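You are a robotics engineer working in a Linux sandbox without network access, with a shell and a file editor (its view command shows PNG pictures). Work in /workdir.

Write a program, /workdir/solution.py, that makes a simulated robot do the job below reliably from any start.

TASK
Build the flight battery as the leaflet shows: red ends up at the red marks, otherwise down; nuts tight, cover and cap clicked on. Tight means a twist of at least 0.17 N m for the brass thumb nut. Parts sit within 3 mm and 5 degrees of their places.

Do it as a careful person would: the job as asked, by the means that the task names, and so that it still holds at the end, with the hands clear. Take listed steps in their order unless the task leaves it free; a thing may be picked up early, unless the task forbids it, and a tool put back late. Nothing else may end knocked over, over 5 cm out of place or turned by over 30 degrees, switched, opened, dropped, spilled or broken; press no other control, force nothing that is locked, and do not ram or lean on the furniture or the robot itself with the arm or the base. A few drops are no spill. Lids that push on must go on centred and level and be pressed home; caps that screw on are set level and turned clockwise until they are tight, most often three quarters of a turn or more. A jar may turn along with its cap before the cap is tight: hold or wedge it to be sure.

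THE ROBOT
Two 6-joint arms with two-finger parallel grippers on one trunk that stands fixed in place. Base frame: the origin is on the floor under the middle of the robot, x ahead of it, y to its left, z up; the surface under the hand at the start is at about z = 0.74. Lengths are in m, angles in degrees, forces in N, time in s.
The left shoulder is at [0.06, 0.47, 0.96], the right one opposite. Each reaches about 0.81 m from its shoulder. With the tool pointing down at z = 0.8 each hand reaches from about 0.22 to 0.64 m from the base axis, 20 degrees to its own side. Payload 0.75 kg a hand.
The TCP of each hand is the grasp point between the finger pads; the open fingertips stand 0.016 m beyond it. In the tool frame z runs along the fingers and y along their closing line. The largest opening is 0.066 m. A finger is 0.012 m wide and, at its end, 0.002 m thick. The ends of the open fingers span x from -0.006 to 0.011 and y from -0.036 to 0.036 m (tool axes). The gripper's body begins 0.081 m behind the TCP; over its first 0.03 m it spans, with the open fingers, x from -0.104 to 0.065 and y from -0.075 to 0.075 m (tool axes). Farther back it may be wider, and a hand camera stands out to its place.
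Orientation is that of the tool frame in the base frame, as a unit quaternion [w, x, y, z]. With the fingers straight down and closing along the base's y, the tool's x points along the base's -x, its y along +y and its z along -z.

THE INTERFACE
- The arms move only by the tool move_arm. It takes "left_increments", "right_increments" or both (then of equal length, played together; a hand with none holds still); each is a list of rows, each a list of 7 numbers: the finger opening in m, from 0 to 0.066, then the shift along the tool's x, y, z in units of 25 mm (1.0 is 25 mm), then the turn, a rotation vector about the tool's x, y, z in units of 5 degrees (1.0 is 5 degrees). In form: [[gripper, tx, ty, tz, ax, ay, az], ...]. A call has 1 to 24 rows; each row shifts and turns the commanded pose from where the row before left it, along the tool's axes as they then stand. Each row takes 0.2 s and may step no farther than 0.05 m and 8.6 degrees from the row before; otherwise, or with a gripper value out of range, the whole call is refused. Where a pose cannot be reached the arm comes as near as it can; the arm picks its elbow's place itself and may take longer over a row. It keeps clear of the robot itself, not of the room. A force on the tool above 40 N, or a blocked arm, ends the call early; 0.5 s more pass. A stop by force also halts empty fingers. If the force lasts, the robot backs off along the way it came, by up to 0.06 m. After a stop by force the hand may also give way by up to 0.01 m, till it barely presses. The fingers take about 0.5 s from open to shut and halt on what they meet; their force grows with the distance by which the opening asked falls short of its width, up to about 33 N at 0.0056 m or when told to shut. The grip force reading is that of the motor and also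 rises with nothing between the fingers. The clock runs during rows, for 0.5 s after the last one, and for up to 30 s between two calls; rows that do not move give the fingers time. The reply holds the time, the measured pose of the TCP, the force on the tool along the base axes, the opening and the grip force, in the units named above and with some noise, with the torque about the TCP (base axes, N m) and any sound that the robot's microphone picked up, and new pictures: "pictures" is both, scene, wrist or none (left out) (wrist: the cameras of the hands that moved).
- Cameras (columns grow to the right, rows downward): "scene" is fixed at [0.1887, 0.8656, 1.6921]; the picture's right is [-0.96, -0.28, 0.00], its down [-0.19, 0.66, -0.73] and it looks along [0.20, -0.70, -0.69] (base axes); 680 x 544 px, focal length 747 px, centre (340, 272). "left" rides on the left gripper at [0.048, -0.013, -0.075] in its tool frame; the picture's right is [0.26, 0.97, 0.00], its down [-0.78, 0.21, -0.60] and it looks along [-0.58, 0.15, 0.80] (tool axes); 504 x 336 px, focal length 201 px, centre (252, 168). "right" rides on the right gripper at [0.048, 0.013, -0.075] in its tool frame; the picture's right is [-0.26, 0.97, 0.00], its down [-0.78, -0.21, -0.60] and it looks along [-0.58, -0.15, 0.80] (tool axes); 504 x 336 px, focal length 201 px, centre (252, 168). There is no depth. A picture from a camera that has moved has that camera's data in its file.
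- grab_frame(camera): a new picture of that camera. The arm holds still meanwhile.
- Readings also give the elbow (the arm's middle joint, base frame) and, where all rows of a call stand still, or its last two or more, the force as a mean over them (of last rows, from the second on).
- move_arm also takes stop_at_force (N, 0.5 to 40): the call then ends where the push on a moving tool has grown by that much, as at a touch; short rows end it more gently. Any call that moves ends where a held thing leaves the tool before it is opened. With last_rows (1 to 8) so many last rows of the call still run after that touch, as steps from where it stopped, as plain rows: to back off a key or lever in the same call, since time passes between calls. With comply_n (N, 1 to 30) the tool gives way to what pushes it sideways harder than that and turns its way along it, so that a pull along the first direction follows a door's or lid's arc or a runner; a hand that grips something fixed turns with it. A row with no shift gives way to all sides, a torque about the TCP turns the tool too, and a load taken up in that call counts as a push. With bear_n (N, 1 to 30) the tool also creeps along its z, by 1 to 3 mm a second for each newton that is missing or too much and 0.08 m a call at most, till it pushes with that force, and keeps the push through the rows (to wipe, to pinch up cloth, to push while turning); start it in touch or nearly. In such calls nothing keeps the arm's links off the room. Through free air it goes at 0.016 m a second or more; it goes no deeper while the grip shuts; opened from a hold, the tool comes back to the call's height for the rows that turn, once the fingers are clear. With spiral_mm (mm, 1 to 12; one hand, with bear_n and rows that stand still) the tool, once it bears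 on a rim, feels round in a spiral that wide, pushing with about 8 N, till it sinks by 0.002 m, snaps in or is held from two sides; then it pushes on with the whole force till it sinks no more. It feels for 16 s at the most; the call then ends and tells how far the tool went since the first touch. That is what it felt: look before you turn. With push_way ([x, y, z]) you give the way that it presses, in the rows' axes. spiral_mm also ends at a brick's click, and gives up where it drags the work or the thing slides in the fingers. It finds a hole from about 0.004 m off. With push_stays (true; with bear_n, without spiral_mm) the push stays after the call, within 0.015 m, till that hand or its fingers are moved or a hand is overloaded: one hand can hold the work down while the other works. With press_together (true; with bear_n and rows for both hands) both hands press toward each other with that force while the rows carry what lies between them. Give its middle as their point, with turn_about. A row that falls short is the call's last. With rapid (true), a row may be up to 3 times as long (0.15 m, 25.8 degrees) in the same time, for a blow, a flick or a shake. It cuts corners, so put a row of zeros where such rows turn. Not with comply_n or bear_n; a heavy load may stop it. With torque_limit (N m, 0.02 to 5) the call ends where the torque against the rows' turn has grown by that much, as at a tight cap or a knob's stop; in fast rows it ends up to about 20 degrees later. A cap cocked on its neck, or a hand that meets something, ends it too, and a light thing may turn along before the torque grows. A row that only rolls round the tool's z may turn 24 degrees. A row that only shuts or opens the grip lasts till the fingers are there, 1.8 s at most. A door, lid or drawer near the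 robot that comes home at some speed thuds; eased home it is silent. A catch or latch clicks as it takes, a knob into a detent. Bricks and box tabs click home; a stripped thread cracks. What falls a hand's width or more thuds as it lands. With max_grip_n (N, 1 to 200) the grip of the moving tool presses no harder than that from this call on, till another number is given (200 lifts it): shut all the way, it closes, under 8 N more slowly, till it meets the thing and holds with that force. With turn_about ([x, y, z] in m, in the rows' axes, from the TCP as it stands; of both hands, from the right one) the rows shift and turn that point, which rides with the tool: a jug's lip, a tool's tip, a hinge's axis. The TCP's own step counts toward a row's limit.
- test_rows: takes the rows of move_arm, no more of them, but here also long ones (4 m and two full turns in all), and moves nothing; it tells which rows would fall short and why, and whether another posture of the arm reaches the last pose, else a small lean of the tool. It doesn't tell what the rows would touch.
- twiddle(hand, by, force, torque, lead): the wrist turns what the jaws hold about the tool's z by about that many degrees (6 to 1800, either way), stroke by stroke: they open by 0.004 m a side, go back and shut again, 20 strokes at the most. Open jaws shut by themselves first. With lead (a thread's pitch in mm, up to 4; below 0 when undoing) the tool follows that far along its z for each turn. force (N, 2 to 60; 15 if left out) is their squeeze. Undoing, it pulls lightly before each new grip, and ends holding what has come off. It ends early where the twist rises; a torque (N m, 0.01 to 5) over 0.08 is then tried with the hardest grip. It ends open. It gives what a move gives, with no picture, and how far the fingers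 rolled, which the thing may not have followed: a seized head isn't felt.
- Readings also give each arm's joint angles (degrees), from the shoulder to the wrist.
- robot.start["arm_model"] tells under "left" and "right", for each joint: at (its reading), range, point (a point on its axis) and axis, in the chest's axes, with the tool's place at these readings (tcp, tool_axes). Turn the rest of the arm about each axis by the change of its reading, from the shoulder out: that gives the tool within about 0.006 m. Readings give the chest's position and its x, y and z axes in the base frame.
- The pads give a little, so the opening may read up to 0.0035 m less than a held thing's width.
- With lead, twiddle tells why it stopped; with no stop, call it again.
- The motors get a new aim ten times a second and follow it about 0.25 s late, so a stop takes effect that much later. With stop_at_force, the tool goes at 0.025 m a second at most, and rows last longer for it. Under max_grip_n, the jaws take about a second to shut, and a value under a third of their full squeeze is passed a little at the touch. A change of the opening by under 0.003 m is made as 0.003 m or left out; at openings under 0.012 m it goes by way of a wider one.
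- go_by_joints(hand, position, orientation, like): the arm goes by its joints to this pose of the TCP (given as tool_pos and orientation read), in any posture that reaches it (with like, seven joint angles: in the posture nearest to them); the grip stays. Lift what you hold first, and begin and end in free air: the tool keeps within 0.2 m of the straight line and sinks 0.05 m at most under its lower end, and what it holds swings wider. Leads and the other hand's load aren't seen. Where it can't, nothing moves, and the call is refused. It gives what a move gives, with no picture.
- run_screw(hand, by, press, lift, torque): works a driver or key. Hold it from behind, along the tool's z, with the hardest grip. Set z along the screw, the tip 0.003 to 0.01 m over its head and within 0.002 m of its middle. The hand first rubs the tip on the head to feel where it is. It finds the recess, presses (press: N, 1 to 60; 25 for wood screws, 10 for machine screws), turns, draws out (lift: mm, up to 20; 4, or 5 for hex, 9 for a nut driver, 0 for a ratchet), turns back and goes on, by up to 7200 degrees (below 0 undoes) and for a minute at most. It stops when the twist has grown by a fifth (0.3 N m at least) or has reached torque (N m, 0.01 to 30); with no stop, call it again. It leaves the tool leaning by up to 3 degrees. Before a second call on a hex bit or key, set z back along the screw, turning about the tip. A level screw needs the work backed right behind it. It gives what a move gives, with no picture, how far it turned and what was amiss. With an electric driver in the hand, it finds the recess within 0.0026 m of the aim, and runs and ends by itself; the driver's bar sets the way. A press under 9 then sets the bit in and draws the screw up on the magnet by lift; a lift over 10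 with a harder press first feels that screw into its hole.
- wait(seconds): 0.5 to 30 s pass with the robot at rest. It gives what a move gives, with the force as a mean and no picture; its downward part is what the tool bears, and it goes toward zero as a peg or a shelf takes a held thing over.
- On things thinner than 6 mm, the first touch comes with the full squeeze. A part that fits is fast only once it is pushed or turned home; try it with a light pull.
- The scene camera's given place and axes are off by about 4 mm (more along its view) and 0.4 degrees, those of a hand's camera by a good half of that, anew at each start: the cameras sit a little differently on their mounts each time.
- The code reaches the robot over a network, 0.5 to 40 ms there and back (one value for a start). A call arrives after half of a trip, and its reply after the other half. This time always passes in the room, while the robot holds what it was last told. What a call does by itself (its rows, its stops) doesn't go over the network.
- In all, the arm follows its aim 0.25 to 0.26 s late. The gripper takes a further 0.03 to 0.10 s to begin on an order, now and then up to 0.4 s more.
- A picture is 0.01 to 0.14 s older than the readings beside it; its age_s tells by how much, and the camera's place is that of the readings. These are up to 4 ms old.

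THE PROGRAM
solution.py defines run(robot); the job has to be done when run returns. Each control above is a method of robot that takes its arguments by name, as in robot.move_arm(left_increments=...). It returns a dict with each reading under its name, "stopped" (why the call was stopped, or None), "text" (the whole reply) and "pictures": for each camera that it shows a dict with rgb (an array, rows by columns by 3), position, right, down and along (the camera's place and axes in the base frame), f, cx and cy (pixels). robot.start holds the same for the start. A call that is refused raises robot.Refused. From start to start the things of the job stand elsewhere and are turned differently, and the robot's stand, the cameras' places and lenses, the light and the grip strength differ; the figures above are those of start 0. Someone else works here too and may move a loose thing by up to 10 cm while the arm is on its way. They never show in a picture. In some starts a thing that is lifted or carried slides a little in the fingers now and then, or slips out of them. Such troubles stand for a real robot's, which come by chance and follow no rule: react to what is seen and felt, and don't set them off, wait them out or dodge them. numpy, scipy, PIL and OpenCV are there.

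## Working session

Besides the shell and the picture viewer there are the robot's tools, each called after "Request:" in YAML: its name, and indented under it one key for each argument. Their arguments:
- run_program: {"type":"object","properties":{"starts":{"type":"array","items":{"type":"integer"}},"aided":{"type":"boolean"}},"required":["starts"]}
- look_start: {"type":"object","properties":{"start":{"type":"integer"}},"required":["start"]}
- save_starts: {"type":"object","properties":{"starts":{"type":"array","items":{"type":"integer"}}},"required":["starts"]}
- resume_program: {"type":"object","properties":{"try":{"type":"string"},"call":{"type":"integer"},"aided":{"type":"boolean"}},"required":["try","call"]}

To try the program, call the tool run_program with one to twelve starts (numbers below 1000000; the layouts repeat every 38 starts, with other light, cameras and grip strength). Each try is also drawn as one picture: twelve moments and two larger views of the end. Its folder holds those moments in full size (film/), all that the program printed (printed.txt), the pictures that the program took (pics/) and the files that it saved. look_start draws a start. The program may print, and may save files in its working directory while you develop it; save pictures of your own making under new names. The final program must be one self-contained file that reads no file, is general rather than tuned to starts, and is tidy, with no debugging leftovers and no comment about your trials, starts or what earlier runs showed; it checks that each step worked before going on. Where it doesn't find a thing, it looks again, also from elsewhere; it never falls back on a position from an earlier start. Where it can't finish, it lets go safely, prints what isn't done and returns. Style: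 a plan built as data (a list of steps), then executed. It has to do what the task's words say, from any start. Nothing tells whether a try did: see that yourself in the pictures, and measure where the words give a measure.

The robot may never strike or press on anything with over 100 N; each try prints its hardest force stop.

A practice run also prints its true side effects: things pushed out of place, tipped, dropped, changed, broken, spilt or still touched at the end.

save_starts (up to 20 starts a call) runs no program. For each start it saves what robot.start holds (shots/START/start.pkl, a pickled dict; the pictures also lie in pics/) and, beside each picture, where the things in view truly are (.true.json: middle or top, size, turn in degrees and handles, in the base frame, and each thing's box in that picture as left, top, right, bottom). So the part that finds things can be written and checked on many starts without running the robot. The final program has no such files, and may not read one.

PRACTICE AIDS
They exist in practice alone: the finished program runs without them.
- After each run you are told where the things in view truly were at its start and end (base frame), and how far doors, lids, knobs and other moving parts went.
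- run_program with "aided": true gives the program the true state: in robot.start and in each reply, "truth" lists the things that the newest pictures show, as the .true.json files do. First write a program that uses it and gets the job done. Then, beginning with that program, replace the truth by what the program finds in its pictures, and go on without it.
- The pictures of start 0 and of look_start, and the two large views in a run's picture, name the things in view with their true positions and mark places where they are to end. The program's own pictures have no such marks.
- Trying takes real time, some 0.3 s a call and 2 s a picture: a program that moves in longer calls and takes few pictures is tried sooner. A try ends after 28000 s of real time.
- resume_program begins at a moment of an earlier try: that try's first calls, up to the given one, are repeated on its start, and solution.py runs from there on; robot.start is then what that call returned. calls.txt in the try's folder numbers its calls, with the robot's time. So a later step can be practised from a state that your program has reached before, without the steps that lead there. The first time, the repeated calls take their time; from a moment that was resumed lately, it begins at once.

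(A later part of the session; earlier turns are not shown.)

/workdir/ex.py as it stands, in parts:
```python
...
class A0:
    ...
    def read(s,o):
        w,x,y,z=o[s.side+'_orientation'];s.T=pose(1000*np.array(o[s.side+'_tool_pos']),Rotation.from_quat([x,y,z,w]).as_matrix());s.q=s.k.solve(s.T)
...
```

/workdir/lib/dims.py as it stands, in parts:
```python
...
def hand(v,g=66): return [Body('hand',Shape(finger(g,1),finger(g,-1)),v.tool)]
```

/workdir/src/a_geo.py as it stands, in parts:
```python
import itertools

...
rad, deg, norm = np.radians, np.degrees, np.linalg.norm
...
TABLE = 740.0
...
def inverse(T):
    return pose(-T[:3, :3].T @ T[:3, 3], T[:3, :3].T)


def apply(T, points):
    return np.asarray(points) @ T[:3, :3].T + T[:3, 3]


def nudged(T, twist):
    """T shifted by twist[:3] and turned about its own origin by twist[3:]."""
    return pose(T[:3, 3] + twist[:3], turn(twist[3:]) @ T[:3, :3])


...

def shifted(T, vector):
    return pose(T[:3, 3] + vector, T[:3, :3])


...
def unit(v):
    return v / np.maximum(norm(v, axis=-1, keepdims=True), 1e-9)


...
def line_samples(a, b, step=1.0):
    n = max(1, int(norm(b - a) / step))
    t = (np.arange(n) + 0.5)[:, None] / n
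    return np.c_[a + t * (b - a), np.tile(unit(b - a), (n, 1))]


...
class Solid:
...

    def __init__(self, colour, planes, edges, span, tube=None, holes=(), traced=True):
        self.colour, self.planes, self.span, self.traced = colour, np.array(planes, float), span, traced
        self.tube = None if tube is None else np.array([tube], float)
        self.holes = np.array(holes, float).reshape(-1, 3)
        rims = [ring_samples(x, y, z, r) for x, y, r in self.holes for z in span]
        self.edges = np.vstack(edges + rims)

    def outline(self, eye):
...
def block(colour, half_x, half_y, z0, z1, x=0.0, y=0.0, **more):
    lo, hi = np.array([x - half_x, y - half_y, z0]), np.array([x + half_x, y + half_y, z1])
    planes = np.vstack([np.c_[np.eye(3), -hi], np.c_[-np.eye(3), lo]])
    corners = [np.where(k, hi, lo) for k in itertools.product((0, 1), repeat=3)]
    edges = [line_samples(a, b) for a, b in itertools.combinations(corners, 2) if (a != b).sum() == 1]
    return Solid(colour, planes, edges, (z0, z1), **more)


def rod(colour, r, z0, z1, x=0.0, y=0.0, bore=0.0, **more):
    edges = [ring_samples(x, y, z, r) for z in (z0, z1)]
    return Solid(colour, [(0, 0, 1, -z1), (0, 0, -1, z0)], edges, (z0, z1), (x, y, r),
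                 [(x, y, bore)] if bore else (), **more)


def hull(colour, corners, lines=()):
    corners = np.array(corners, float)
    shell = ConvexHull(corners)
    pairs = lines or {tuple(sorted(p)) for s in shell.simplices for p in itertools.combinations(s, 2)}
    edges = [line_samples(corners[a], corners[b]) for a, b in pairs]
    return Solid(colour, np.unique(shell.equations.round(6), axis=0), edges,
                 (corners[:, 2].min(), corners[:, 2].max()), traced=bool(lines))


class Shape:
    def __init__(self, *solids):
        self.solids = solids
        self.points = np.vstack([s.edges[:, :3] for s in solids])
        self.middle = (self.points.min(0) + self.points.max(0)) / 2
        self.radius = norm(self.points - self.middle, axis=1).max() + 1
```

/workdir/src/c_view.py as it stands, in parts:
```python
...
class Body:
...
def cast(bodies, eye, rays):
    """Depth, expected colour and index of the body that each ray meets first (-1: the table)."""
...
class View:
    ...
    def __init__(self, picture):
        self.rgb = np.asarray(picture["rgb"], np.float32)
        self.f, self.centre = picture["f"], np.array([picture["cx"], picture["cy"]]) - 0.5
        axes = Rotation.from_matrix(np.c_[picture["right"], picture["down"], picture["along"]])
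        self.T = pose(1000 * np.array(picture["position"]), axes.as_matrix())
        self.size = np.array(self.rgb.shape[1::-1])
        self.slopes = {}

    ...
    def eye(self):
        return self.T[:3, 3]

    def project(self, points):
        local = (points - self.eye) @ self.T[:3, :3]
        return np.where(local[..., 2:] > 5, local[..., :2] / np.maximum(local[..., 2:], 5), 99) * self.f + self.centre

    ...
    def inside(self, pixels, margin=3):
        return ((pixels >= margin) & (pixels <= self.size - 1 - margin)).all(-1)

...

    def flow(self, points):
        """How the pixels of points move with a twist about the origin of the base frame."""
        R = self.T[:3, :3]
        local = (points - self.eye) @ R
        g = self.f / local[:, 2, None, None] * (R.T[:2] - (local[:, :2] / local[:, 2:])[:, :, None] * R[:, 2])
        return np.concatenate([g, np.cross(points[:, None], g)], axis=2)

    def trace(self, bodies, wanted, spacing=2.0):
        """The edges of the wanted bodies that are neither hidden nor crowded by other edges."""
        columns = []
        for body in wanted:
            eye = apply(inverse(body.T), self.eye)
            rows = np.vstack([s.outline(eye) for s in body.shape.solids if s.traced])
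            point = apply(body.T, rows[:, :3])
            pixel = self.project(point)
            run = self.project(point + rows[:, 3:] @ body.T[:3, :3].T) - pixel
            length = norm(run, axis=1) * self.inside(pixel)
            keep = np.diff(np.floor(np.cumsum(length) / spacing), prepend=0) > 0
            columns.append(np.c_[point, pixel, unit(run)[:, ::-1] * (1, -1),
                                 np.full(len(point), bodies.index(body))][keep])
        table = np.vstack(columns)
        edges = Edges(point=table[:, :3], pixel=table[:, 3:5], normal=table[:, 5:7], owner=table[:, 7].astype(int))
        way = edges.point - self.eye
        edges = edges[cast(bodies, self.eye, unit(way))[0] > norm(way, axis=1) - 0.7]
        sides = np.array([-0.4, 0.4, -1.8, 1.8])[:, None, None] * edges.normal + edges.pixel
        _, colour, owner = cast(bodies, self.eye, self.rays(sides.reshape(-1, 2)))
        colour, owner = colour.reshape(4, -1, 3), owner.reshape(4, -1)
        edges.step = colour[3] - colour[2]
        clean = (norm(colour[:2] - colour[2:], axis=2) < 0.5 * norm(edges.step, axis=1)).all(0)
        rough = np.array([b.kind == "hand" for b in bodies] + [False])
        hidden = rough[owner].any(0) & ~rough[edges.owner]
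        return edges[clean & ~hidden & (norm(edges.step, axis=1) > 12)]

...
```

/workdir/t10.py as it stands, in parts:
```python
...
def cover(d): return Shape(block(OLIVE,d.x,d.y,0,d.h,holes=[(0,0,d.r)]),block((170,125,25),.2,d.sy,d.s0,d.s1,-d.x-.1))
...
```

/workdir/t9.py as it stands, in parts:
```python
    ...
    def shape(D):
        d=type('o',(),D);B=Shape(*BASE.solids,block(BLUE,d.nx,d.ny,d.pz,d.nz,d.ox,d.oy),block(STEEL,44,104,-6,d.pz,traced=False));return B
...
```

View /workdir/v/m.png

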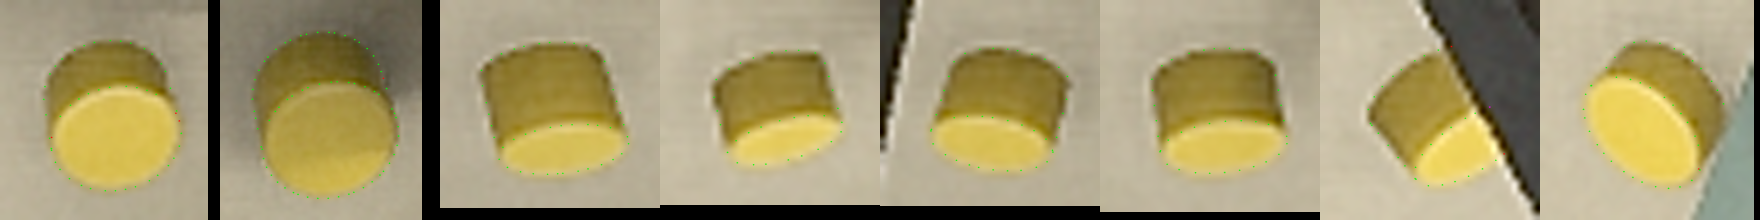

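```bash
cd /workdir && sed -i 's/^import itertools/import functools\nimport itertools/' src/a_geo.py && python - <<'EOF'
s=open('/workdir/src/a_geo.py').read()
s=s.replace('''def shifted(''','''def twist_at(point, axes=np.eye(3)):
    """Matrix that turns a twist about a point, given in these axes, into one about the origin."""
    return np.block([[axes, np.cross(np.eye(3), point) @ axes], [np.zeros((3, 3)), axes]])


def spread(shift, angle):
    """Standard deviations of a twist, from millimetres and degrees."""
    return np.r_[np.ones(3) * shift, rad(np.ones(3) * angle)]


def shifted(''')
s=s.replace('''    edges = [line_samples(corners[a], corners[b]) for a, b in pairs]
''','''    edges = [line_samples(corners[a], corners[b], 1.0 if lines else 6.0) for a, b in pairs]
''')
s=s.replace("self.edges = np.vstack(edges + rims)","self.edges = np.vstack(edges + rims)\n        self.corners = self.edges[:, :3] if corners is None else corners").replace("holes=(), traced=True):","holes=(), traced=True, corners=None):")
s=s.replace("traced=bool(lines))","traced=bool(lines),\n                 corners=np.vstack([line_samples(a, b, 4.0)[:, :3] for a, b in itertools.combinations(corners, 2)]\n                                   + [corners]))")
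s=s.replace("np.vstack([s.edges[:, :3] for s in solids])","np.vstack([s.corners for s in solids])")
open('/workdir/src/a_geo.py','w').write(s)
EOF
cat > src/b_parts.py <<'EOF'


# --------------------------------------------------------------------- parts
# Each part has its origin under its middle, x ahead and y to the left as it lies in the pack.

BEIGE = np.array([160.0, 145, 110])
SLATE, STEEL, BLUE, RED = (70, 70, 72), (150, 150, 148), (30, 65, 130), (200, 55, 40)
TEAL, BLACK, GREEN, OLIVE = (55, 140, 110), (42, 41, 39), (30, 90, 45), (85, 105, 82)
ORANGE, COPPER, BRASS, YELLOW = (200, 85, 30), (150, 80, 35), (140, 100, 25), (195, 155, 25)
WHITE = (200, 195, 180)

COLUMNS = (-37.5, -12.5, 12.5, 37.5)
HOLES = [(x, y) for y in COLUMNS for x in (12.5, -12.5)]
MARKED = [(-12.5, 37.5), (-12.5, -12.5), (12.5, 12.5), (12.5, -37.5)]
STUDS = (-63.0, 63.0)
SLOTS = [(x, y) for y in (-75, -25, 25, 75) for x in (-25, 25)]
BLOCK_TOP, STUD_TOP = 34.0, 105.0


def rack_shape(slots):
    return Shape(block(WHITE, 47, 97, 0, 18, traced=False), block(WHITE, 47, 97, 18, 22),
                 *[rod(TEAL, 10.25, 6, 75.5, x, y) for x, y in slots])


SHAPES = {
    "base": Shape(
        block(SLATE, 29, 81, 0, BLOCK_TOP, holes=[(x, y, 11.05) for x, y in HOLES]),
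        block(BLACK, 25, 50, 7, 7.8, traced=False),
        *[rod(COPPER, 7.5, 7, 8, x, y, traced=False) for x, y in HOLES],
        *[block(RED, 2.8, 8, 26.5, BLOCK_TOP + 0.25, np.sign(x) * 26.5, y) for x, y in MARKED],
        *[rod((110, 100, 85), 2.87, 30, 89, 0, y) for y in STUDS],
        *[rod((170, 170, 165), 2.9, 89, STUD_TOP, 0, y, traced=False) for y in STUDS],
        block(BLUE, 35.6, 87.65, -1.45, 7.6), block(STEEL, 44, 104, -6, -1.45, traced=False)),
    "rack": rack_shape([]),
    "cell, red up": Shape(rod(TEAL, 10.25, 0.3, 57.8), rod(RED, 10.3, 57.8, 69), rod(STEEL, 4.5, 60, 70)),
    "cell, red down": Shape(rod(TEAL, 10.25, 12.2, 69.7), rod(RED, 10.3, 1, 12.2),
                            rod(STEEL, 9, 60, 70, traced=False)),
    "frame": Shape(
        block(BLACK, 24.45, 74, 0, 2.9, holes=[(x, y, 5) for x, y in HOLES] + [(0, y, 3.4) for y in STUDS]),
        *[rod(BLACK, 8, 1, 17, 0, y, bore=3.4) for y in STUDS],
        *[block(BLACK, 24.45, 3.25, 1, 7.5, 0, y) for y in (-50, -25, 0, 25, 50)],
        *[block(BLACK, 1.35, 50, 1, 7.5, x, 0) for x in (-23.1, 23.1)]),
    "link": Shape(block(COPPER, 20.5, 8, 0, 2.9), block(ORANGE, 10.9, 5.9, 1, 13)),
    "board": Shape(
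        block(GREEN, 22, 74, 0, 1.5, holes=[(0, y, 3.4) for y in STUDS]),
        *[block((55, 70, 55), 15.7, 5.8, 1, 11, 0, y, traced=False) for y in (-19, 19)],
        *[block(STEEL, 15.7, 5.8, 11, 11.1, 0, y) for y in (-19, 19)],
        *[block((58, 58, 58), 2.9, 4.4, 1, 2.8, x, y) for x in (-12, 0, 12) for y in (-37.6, 37.6)],
        rod(BLACK, 9, 1, 25.5), rod((165, 125, 40), 7.5, 20, 33)),
    "nut": Shape(rod(BRASS, 12.5, 3.5, 14, bore=3.3), rod(BRASS, 8, 0, 4, bore=3.3, traced=False)),
    "cover": Shape(block(OLIVE, 29, 81, 0, 79, holes=[(0, 0, 11.5)]),
                   block((230, 165, 35), 0.2, 70.1, 58, 66.5, -29.1)),
    "cap": Shape(rod(YELLOW, 12.25, 0, 14)),
    "leaflet": Shape(hull(WHITE, [(x, y, z) for y in (-255, 255)
                                  for x, z in ((122, -6), (272, 262), (330, 262), (330, -6))])),
}

# What a part is found by: hue range in degrees, saturation range, brightness range (the table
# has 160), height of that colour over the table, its least and greatest area in mm2, yaws to try.
LOOKS = {
    "base": ((195, 240), (0.35, 1), (25, 255), 10, (300, 9000), (0,)),
    "rack": ((135, 190), (0.28, 1), (45, 255), 45, (150, 16000), range(-90, 90, 9)),
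    "cover": ((62, 165), (0.08, 0.42), (30, 190), 50, (4000, 30000), range(-42, 43, 7)),
    "board": ((100, 165), (0.4, 1), (25, 170), 2, (1000, 8000), range(-88, 90, 8)),
    "frame": ((0, 360), (0, 0.4), (5, 82), 6, (1200, 10000), range(-88, 90, 8)),
    "link": ((5, 31), (0.55, 1), (60, 255), 7, (120, 1300), range(-90, 90, 12)),
    "nut": ((33, 58), (0.55, 1), (50, 255), 9, (150, 1100), (0,)),
    "cap": ((33, 58), (0.55, 1), (50, 255), 9, (150, 1100), (0,)),
}


@functools.lru_cache(maxsize=32)
def hand_shape(opening):
    """The gripper in tool axes."""
    blade = np.array([(10, 0.1, 16.1), (-1.9, 0, 16.3), (7.9, 2.1, 16), (-1.5, 2.1, 16),
                      (20.9, 5.2, -40), (-21.8, 5.55, -40), (19.45, 26.5, -40), (-18, 26, -40)])
    root = np.array([(x, y, z) for y in (5.5, 27)
                     for x, z in ((20.9, -38), (29, -46), (29, -55), (21, -81), (-21, -81), (-25, -52), (-21, -38))])
    fingers = [hull(BLACK, (corners + (0, opening / 2, 0)) * (1, side, 1), lines)
               for side in (1, -1) for corners, lines in ((blade, [(0, 1), (1, 5), (2, 6)]), (root, ()))]
    bulk = [block(BLACK, 32, 75, -112, -81, traced=False), block(BLACK, 32, 40, -200, -112, traced=False),
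            block(BLACK, 36, 26, -165, -90, -68, traced=False), block(BLACK, 16, 30, -112, -77, 49, traced=False)]
    return Shape(*fingers, *bulk)
EOF
python - <<'EOF'
s=open('/workdir/src/c_view.py').read()
s=s.replace('''    def flow(self''','''    def silhouette(self, bodies):
        """Mask of the pixels that these bodies cover."""
        mask = np.zeros(self.rgb.shape[:2], np.uint8)
        for body in bodies:
            for solid in body.shape.solids:
                points = apply(body.T, solid.corners)
                pixels = self.project(points[(points - self.eye) @ self.T[:3, 2] > 6])
                if len(pixels) > 2:
                    cv2.fillConvexPoly(mask, cv2.convexHull(np.clip(pixels, -3000, 3000).astype(np.int32)), 1)
        return mask

    def balance(self, bodies, gain):
        """Scales the colours so that the bare table is beige; the old gain serves if little of it shows."""
        grid = np.array([(x, y, TABLE) for x in range(300, 700, 12) for y in range(-380, 340, 12)], float)
        pixels = self.project(grid)
        pixels = pixels[self.inside(pixels)].astype(int)
        pixels = pixels[self.silhouette(bodies)[pixels[:, 1], pixels[:, 0]] == 0]
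        colours = self.rgb[pixels[:, 1], pixels[:, 0]]
        if len(colours) > 40:
            gain = BEIGE / np.median(colours[colours.sum(1) > 0.7 * np.percentile(colours.sum(1), 80)], axis=0)
        self.rgb *= gain
        return gain

    def flow(self''')
s=s.replace('self.rgb = np.asarray(picture["rgb"], np.float32)','self.rgb = np.array(picture["rgb"], np.float32)')
s=s.replace('''        edges = edges[cast(bodies, self.eye, unit(way))[0] > norm(way, axis=1) - 0.7]
''','''        edges = edges[cast(bodies, self.eye, unit(way))[0] > norm(way, axis=1) - 0.7]
''')
s=s.replace('''        edges.step = colour[3] - colour[2]
''','''        edges.step = colour[3] - colour[2]
        edges.outward = (owner[2] == edges.owner) * 1.0 - (owner[3] == edges.owner)
''').replace("colour.reshape(4, -1, 3), owner.reshape(4, -1)","colour.reshape(4, len(edges), 3), owner.reshape(4, len(edges))")
s=s.replace("def trace(self, bodies, wanted, spacing=2.0):","def trace(self, bodies, wanted, spacing=2.0):")
open('/workdir/src/c_view.py','w').write(s)
EOF
cat > src/e_world.py <<'EOF'


# ------------------------------------------------------- what is known so far

class Thing:
    """A part: its pose in the base frame or, while it is held, in the axes of that hand."""

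    def __init__(self, kind, T):
        self.kind, self.shape, self.rest, self.hand = kind, SHAPES[kind], T, None
        self.placed = False

    @property
    def T(self):
        return self.rest if self.hand is None else self.hand.T @ self.rest

    def correct(self, twist):
        self.rest = nudged(self.rest, twist)

    def motion(self, size):
        """How its pose depends on the unknowns, as a twist about the origin."""
        M = np.zeros((6, size)) if self.hand is None else self.hand.motion(size)
        M[:, self.rows] = twist_at(self.T[:3, 3], np.eye(3) if self.hand is None else self.hand.T[:3, :3])
        return M


class World:
    """The things and the arms' errors, kept in one Kalman filter that the pictures feed."""

    def __init__(self, arms):
        self.arms, self.things, self.members = arms, [], []
        self.P = np.zeros((0, 0))
        self.random = np.random.default_rng(0)
        for arm in arms:
            self.enrol(arm, arm.DOUBT)

    def enrol(self, member, doubt):
        member.rows = slice(len(self.P), len(self.P) + len(doubt))
        self.P = np.pad(self.P, (0, len(doubt)))
        self.P[member.rows, member.rows] = np.diag(doubt ** 2)
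        self.members.append(member)

    def add(self, kind, T, doubt):
        thing = Thing(kind, T)
        self.enrol(thing, doubt)
        self.things.append(thing)
        return thing

    def loosen(self, thing, doubt, point=None):
        """Adds doubt to a thing's pose; the turn is about a point in the frame that it rests in."""
        B = twist_at(np.zeros(3) if point is None else point - thing.rest[:3, 3])
        self.P[thing.rows, thing.rows] += B @ np.diag(doubt ** 2) @ B.T

    def put(self, thing, T, doubt, hand=None, point=None):
        """Starts a thing's pose afresh, at rest or in a hand."""
        thing.rest, thing.hand = T, hand
        self.P[thing.rows, :] = self.P[:, thing.rows] = 0
        self.loosen(thing, doubt, point)

    def drift(self, arm, distance):
        """The part of an arm's error that depends on its posture fades and renews as it moves."""
        keep = np.exp(-distance / 150.0)
        rows = slice(arm.rows.stop - 6, arm.rows.stop)
        self.P[rows, :] *= keep
        self.P[:, rows] *= keep
        self.P[rows, rows] += np.diag(arm.DOUBT[-6:] ** 2 * (1 - keep ** 2) + spread(0.1, 0.03) ** 2)
        arm.correct(np.r_[np.zeros(12), (keep - 1) * arm.sway])

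    def of(self, kind):
        return [t for t in self.things if t.kind.startswith(kind)]

    @property
    def base(self):
        return self.of("base")[0]

    def bodies(self):
        leaflet = [Body("leaflet", SHAPES["leaflet"], t.T) for t in self.of("base")]
        return self.things + self.arms + leaflet

    def step(self, change, view):
        for member in self.members:
            if change[member.rows].any():
                member.correct(change[member.rows])
        view.T = view.arm.camera

    def sight(self, view, body, within=None, least=0.6):
        """Fits a body's edges to a picture. If enough of them show, all estimates are updated.

        Returns the share of its edges that were found, or None if too few of them are in view.
        """
        size = len(self.P)
        centre = apply(body.T, body.shape.middle)
        A = twist_at(-centre) @ (body.motion(size) - view.arm.camera_motion(size))
        S = A @ self.P @ A.T + np.diag(spread(0.01, 0.005) ** 2)
        gain = self.P @ A.T @ np.linalg.inv(S)
        memory = [(m, dict(m.__dict__)) for m in self.members]
        edges = view.trace(self.bodies(), [body], 2.0)
        if len(edges) < 14:
            return None
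        twist, blur = self.search(view, edges[::1 + len(edges) // 160], centre, S, within)
        self.step(gain @ twist, view)
        for reach in (3.0, 2.0, 1.5) if blur else (2.0, 1.5):
            if blur:
                edges, blur = view.trace(self.bodies(), [body], 2.0), reach > 2
                if len(edges) < 14:
                    break
            else:
                edges.point = apply(body.T @ inverse(before), edges.point) if reach < 2 else view_points
            before = body.T
        return None
EOF
echo
```

```text
(no output)
```

```bash
cd /workdir && ls -la . src lib runs && cat src/a_geo.py src/b_parts.py
```

```text
.:
total 104
drwxr-xr-x  9 agent agent  4096 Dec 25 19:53 .
drwxr-xr-x 22 root  root   4096 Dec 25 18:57 ..
-rw-r--r--  1 agent agent  3494 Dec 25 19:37 ex.py
drwxr-xr-x  2 agent agent  4096 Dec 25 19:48 lib
drwxr-xr-x  2 agent agent  4096 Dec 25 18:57 pics
drwxr-xr-x 10 agent agent  4096 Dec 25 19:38 runs
drwxr-xr-x 42 agent agent  4096 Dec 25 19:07 shots
-rw-r--r--  1 agent agent 12262 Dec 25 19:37 solution.py
drwxr-xr-x  2 agent agent  4096 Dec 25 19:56 src
drwxr-xr-x  3 agent agent  4096 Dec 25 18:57 start0
-rw-r--r--  1 agent agent  2542 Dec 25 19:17 t1.py
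-rw-r--r--  1 agent agent  1500 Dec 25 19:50 t10.py
-rw-r--r--  1 agent agent  2331 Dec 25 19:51 t11.py
-rw-r--r--  1 agent agent  1141 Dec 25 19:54 t12.py
-rw-r--r--  1 agent agent  3066 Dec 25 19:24 t2.py
-rw-r--r--  1 agent agent  2736 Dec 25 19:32 t3.py
-rw-r--r--  1 agent agent  1283 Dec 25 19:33 t4.py
-rw-r--r--  1 agent agent   809 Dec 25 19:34 t5.py
-rw-r--r--  1 agent agent  1338 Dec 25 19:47 t6.py
-rw-r--r--  1 agent agent  1020 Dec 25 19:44 t7.py
-rw-r--r--  1 agent agent  2051 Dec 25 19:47 t8.py
-rw-r--r--  1 agent agent   713 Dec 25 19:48 t9.py
-rw-r--r--  1 agent agent   458 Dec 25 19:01 tools_m.py
drwxr-xr-x  2 agent agent  4096 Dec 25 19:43 v

lib:
total 32
drwxr-xr-x 2 agent agent 4096 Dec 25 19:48 .
drwxr-xr-x 9 agent agent 4096 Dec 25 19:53 ..
-rw-r--r-- 1 agent agent 1377 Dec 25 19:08 arm0.py
-rw-r--r-- 1 agent agent 1096 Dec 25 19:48 cal0.py
-rw-r--r-- 1 agent agent 1162 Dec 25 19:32 dev.py
-rw-r--r-- 1 agent agent  858 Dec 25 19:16 devutil.py
-rw-r--r-- 1 agent agent 2577 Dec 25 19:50 dims.py
-rw-r--r-- 1 agent agent 1819 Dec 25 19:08 kin.py

runs:
total 40
drwxr-xr-x 10 agent agent 4096 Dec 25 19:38 .
drwxr-xr-x  9 agent agent 4096 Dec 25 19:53 ..
drwxr-xr-x  3 agent agent 4096 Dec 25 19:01 002_start1
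drwxr-xr-x  4 agent agent 4096 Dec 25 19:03 003_start0
drwxr-xr-x  4 agent agent 4096 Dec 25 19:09 005_start0
drwxr-xr-x  4 agent agent 4096 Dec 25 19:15 006_start0
drwxr-xr-x  4 agent agent 4096 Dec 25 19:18 007_start0
drwxr-xr-x  4 agent agent 4096 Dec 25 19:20 008_start0
drwxr-xr-x  4 agent agent 4096 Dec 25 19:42 009_start0
drwxr-xr-x  4 agent agent 4096 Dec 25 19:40 009_start5

src:
total 48
drwxr-xr-x 2 agent agent 4096 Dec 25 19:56 .
drwxr-xr-x 9 agent agent 4096 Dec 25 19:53 ..
-rw-r--r-- 1 agent agent 7236 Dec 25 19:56 a_geo.py
-rw-r--r-- 1 agent agent 4874 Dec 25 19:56 b_parts.py
-rw-r--r-- 1 agent agent 8525 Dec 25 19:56 c_view.py
-rw-r--r-- 1 agent agent 2209 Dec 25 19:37 d_arm.py
-rw-r--r-- 1 agent agent 4359 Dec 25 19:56 e_world.py
import functools
import itertools

import cv2
import numpy as np
from scipy.spatial import ConvexHull
from scipy.spatial.transform import Rotation

rad, deg, norm = np.radians, np.degrees, np.linalg.norm
X, Y, Z = np.eye(3)
TABLE = 740.0


# ---------------------------------------------------------------- poses (mm)

def turn(vector):
    return Rotation.from_rotvec(vector).as_matrix()


def turn_of(matrix):
    return Rotation.from_matrix(matrix).as_rotvec()


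def about(axis, angle):
    """Rotation about coordinate axis 0, 1 or 2 by an angle in radians."""
    c, s = np.cos(angle), np.sin(angle)
    i, j = (axis + 1) % 3, (axis + 2) % 3
    R = np.eye(3)
    R[i, i], R[i, j], R[j, i], R[j, j] = c, -s, s, c
    return R


def pose(position=(0, 0, 0), rotation=np.eye(3)):
    T = np.eye(4)
    T[:3, :3], T[:3, 3] = rotation, position
    return T


def flat(x, y, z=0.0, yaw=0.0):
    return pose((x, y, z), about(2, rad(yaw)))


def inverse(T):
    return pose(-T[:3, :3].T @ T[:3, 3], T[:3, :3].T)


def apply(T, points):
    return np.asarray(points) @ T[:3, :3].T + T[:3, 3]


def nudged(T, twist):
    """T shifted by twist[:3] and turned about its own origin by twist[3:]."""
    return pose(T[:3, 3] + twist[:3], turn(twist[3:]) @ T[:3, :3])


def twist_between(A, B):
    return np.r_[B[:3, 3] - A[:3, 3], turn_of(B[:3, :3] @ A[:3, :3].T)]


def twist_at(point, axes=np.eye(3)):
    """Matrix that turns a twist about a point, given in these axes, into one about the origin."""
    return np.block([[axes, np.cross(np.eye(3), point) @ axes], [np.zeros((3, 3)), axes]])


def spread(shift, angle):
    """Standard deviations of a twist, from millimetres and degrees."""
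    return np.r_[np.ones(3) * shift, rad(np.ones(3) * angle)]


def shifted(T, vector):
    return pose(T[:3, 3] + vector, T[:3, :3])


def yaw_of(T):
    return deg(np.arctan2(T[1, 0] - T[0, 1], T[0, 0] + T[1, 1]))


def tilt_of(T):
    return deg(np.arccos(np.clip(T[2, 2], -1, 1)))


def unit(v):
    return v / np.maximum(norm(v, axis=-1, keepdims=True), 1e-9)


def wrapped(angle, period=360.0):
    return (angle + period / 2) % period - period / 2


# -------------------------------------------------------------------- solids

def line_samples(a, b, step=1.0):
    n = max(1, int(norm(b - a) / step))
    t = (np.arange(n) + 0.5)[:, None] / n
    return np.c_[a + t * (b - a), np.tile(unit(b - a), (n, 1))]


def ring_samples(x, y, z, r, step=1.0):
    a = np.linspace(0, 2 * np.pi, max(12, int(2 * np.pi * r / step)), endpoint=False)
    c, s, o = np.cos(a), np.sin(a), np.zeros_like(a)
    return np.c_[x + r * c, y + r * s, o + z, -s, c, o]


def through_tubes(eye, rays, tubes):
    """Where each ray enters and leaves each upright tube (x, y, r)."""
    off = eye[:2] - tubes[:, :2]
    a = np.maximum((rays[:, :2] ** 2).sum(1), 1e-12)[:, None]
    b = rays[:, :2] @ off.T
    disc = b * b - a * ((off ** 2).sum(1) - tubes[:, 2] ** 2)
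    root = np.sqrt(np.maximum(disc, 0))
    return np.where(disc > 0, (-b - root) / a, np.inf), np.where(disc > 0, (-b + root) / a, -np.inf)


class Solid:
    """A convex block or an upright rod, with upright holes through it."""

    def __init__(self, colour, planes, edges, span, tube=None, holes=(), traced=True, corners=None):
        self.colour, self.planes, self.span, self.traced = colour, np.array(planes, float), span, traced
        self.tube = None if tube is None else np.array([tube], float)
        self.holes = np.array(holes, float).reshape(-1, 3)
        rims = [ring_samples(x, y, z, r) for x, y, r in self.holes for z in span]
        self.edges = np.vstack(edges + rims)
        self.corners = self.edges[:, :3] if corners is None else corners

    def outline(self, eye):
        """Points and tangents of all edges, with a rod's two limbs as seen from the eye."""
        if self.tube is None:
            return self.edges
        x, y, r = self.tube[0]
        far = np.hypot(eye[0] - x, eye[1] - y)
        if far <= r:
            return self.edges
        angles = np.arctan2(eye[1] - y, eye[0] - x) + np.array([1, -1]) * np.arccos(r / far)
        limbs = [line_samples(*(np.array([x + r * np.cos(a), y + r * np.sin(a), z]) for z in self.span))
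                 for a in angles]
        return np.vstack([self.edges] + limbs)

    def hit(self, eye, rays):
        """Distance along each ray to the solid, and whether it ends on the wall of a hole."""
        slope = rays @ self.planes[:, :3].T
        t = -(self.planes[:, :3] @ eye + self.planes[:, 3]) / np.where(slope == 0, 1e-12, slope)
        near = np.where(slope < 0, t, -np.inf).max(1)
        far = np.where(slope >= 0, t, np.inf).min(1)
        if self.tube is not None:
            t0, t1 = through_tubes(eye, rays, self.tube)
            near, far = np.maximum(near, t0[:, 0]), np.minimum(far, t1[:, 0])
        wall = np.zeros(len(rays), bool)
        if len(self.holes):
            t0, t1 = through_tubes(eye, rays, self.holes)
            inside = (t0 <= near[:, None]) & (near[:, None] < t1)
            wall = inside.any(1)
            near = np.where(wall, np.where(inside, t1, -np.inf).max(1), near)
        return np.where((near < far) & (near > 0), near, np.inf), wall

    def distance(self, points):
        """Distance of points from the solid (holes left out), negative inside."""
        d = points @ self.planes[:, :3].T + self.planes[:, 3]
        if self.tube is not None:
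            d = np.c_[d, norm(points[:, :2] - self.tube[0, :2], axis=1) - self.tube[0, 2]]
        return np.where(d.max(1) > 0, norm(np.maximum(d, 0), axis=1), d.max(1))


def block(colour, half_x, half_y, z0, z1, x=0.0, y=0.0, **more):
    lo, hi = np.array([x - half_x, y - half_y, z0]), np.array([x + half_x, y + half_y, z1])
    planes = np.vstack([np.c_[np.eye(3), -hi], np.c_[-np.eye(3), lo]])
    corners = [np.where(k, hi, lo) for k in itertools.product((0, 1), repeat=3)]
    edges = [line_samples(a, b) for a, b in itertools.combinations(corners, 2) if (a != b).sum() == 1]
    return Solid(colour, planes, edges, (z0, z1), **more)


def rod(colour, r, z0, z1, x=0.0, y=0.0, bore=0.0, **more):
    edges = [ring_samples(x, y, z, r) for z in (z0, z1)]
    return Solid(colour, [(0, 0, 1, -z1), (0, 0, -1, z0)], edges, (z0, z1), (x, y, r),
                 [(x, y, bore)] if bore else (), **more)


def hull(colour, corners, lines=()):
    corners = np.array(corners, float)
    shell = ConvexHull(corners)
    pairs = lines or {tuple(sorted(p)) for s in shell.simplices for p in itertools.combinations(s, 2)}
    edges = [line_samples(corners[a], corners[b], 1.0 if lines else 6.0) for a, b in pairs]
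    return Solid(colour, np.unique(shell.equations.round(6), axis=0), edges,
                 (corners[:, 2].min(), corners[:, 2].max()), traced=bool(lines),
                 corners=np.vstack([line_samples(a, b, 4.0)[:, :3] for a, b in itertools.combinations(corners, 2)]
                                   + [corners]))


class Shape:
    def __init__(self, *solids):
        self.solids = solids
        self.points = np.vstack([s.corners for s in solids])
        self.middle = (self.points.min(0) + self.points.max(0)) / 2
        self.radius = norm(self.points - self.middle, axis=1).max() + 1


# --------------------------------------------------------------------- parts
# Each part has its origin under its middle, x ahead and y to the left as it lies in the pack.

BEIGE = np.array([160.0, 145, 110])
SLATE, STEEL, BLUE, RED = (70, 70, 72), (150, 150, 148), (30, 65, 130), (200, 55, 40)
TEAL, BLACK, GREEN, OLIVE = (55, 140, 110), (42, 41, 39), (30, 90, 45), (85, 105, 82)
ORANGE, COPPER, BRASS, YELLOW = (200, 85, 30), (150, 80, 35), (140, 100, 25), (195, 155, 25)
WHITE = (200, 195, 180)

COLUMNS = (-37.5, -12.5, 12.5, 37.5)
HOLES = [(x, y) for y in COLUMNS for x in (12.5, -12.5)]
MARKED = [(-12.5, 37.5), (-12.5, -12.5), (12.5, 12.5), (12.5, -37.5)]
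STUDS = (-63.0, 63.0)
SLOTS = [(x, y) for y in (-75, -25, 25, 75) for x in (-25, 25)]
BLOCK_TOP, STUD_TOP = 34.0, 105.0


def rack_shape(slots):
    return Shape(block(WHITE, 47, 97, 0, 18, traced=False), block(WHITE, 47, 97, 18, 22),
                 *[rod(TEAL, 10.25, 6, 75.5, x, y) for x, y in slots])


SHAPES = {
    "base": Shape(
        block(SLATE, 29, 81, 0, BLOCK_TOP, holes=[(x, y, 11.05) for x, y in HOLES]),
        block(BLACK, 25, 50, 7, 7.8, traced=False),
        *[rod(COPPER, 7.5, 7, 8, x, y, traced=False) for x, y in HOLES],
        *[block(RED, 2.8, 8, 26.5, BLOCK_TOP + 0.25, np.sign(x) * 26.5, y) for x, y in MARKED],
        *[rod((110, 100, 85), 2.87, 30, 89, 0, y) for y in STUDS],
        *[rod((170, 170, 165), 2.9, 89, STUD_TOP, 0, y, traced=False) for y in STUDS],
        block(BLUE, 35.6, 87.65, -1.45, 7.6), block(STEEL, 44, 104, -6, -1.45, traced=False)),
    "rack": rack_shape([]),
    "cell, red up": Shape(rod(TEAL, 10.25, 0.3, 57.8), rod(RED, 10.3, 57.8, 69), rod(STEEL, 4.5, 60, 70)),
    "cell, red down": Shape(rod(TEAL, 10.25, 12.2, 69.7), rod(RED, 10.3, 1, 12.2),
                            rod(STEEL, 9, 60, 70, traced=False)),
    "frame": Shape(
        block(BLACK, 24.45, 74, 0, 2.9, holes=[(x, y, 5) for x, y in HOLES] + [(0, y, 3.4) for y in STUDS]),
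        *[rod(BLACK, 8, 1, 17, 0, y, bore=3.4) for y in STUDS],
        *[block(BLACK, 24.45, 3.25, 1, 7.5, 0, y) for y in (-50, -25, 0, 25, 50)],
        *[block(BLACK, 1.35, 50, 1, 7.5, x, 0) for x in (-23.1, 23.1)]),
    "link": Shape(block(COPPER, 20.5, 8, 0, 2.9), block(ORANGE, 10.9, 5.9, 1, 13)),
    "board": Shape(
        block(GREEN, 22, 74, 0, 1.5, holes=[(0, y, 3.4) for y in STUDS]),
        *[block((55, 70, 55), 15.7, 5.8, 1, 11, 0, y, traced=False) for y in (-19, 19)],
        *[block(STEEL, 15.7, 5.8, 11, 11.1, 0, y) for y in (-19, 19)],
        *[block((58, 58, 58), 2.9, 4.4, 1, 2.8, x, y) for x in (-12, 0, 12) for y in (-37.6, 37.6)],
        rod(BLACK, 9, 1, 25.5), rod((165, 125, 40), 7.5, 20, 33)),
    "nut": Shape(rod(BRASS, 12.5, 3.5, 14, bore=3.3), rod(BRASS, 8, 0, 4, bore=3.3, traced=False)),
    "cover": Shape(block(OLIVE, 29, 81, 0, 79, holes=[(0, 0, 11.5)]),
                   block((230, 165, 35), 0.2, 70.1, 58, 66.5, -29.1)),
    "cap": Shape(rod(YELLOW, 12.25, 0, 14)),
    "leaflet": Shape(hull(WHITE, [(x, y, z) for y in (-255, 255)
                                  for x, z in ((122, -6), (272, 262), (330, 262), (330, -6))])),
}

# What a part is found by: hue range in degrees, saturation range, brightness range (the table
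# has 160), height of that colour over the table, its least and greatest area in mm2, yaws to try.
LOOKS = {
    "base": ((195, 240), (0.35, 1), (25, 255), 10, (300, 9000), (0,)),
    "rack": ((135, 190), (0.28, 1), (45, 255), 45, (150, 16000), range(-90, 90, 9)),
    "cover": ((62, 165), (0.08, 0.42), (30, 190), 50, (4000, 30000), range(-42, 43, 7)),
    "board": ((100, 165), (0.4, 1), (25, 170), 2, (1000, 8000), range(-88, 90, 8)),
    "frame": ((0, 360), (0, 0.4), (5, 82), 6, (1200, 10000), range(-88, 90, 8)),
    "link": ((5, 31), (0.55, 1), (60, 255), 7, (120, 1300), range(-90, 90, 12)),
    "nut": ((33, 58), (0.55, 1), (50, 255), 9, (150, 1100), (0,)),
    "cap": ((33, 58), (0.55, 1), (50, 255), 9, (150, 1100), (0,)),
}


@functools.lru_cache(maxsize=32)
def hand_shape(opening):
    """The gripper in tool axes."""
    blade = np.array([(10, 0.1, 16.1), (-1.9, 0, 16.3), (7.9, 2.1, 16), (-1.5, 2.1, 16),
                      (20.9, 5.2, -40), (-21.8, 5.55, -40), (19.45, 26.5, -40), (-18, 26, -40)])
    root = np.array([(x, y, z) for y in (5.5, 27)
                     for x, z in ((20.9, -38), (29, -46), (29, -55), (21, -81), (-21, -81), (-25, -52), (-21, -38))])
    fingers = [hull(BLACK, (corners + (0, opening / 2, 0)) * (1, side, 1), lines)
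               for side in (1, -1) for corners, lines in ((blade, [(0, 1), (1, 5), (2, 6)]), (root, ()))]
    bulk = [block(BLACK, 32, 75, -112, -81, traced=False), block(BLACK, 32, 40, -200, -112, traced=False),
            block(BLACK, 36, 26, -165, -90, -68, traced=False), block(BLACK, 16, 30, -112, -77, 49, traced=False)]
    return Shape(*fingers, *bulk)
```

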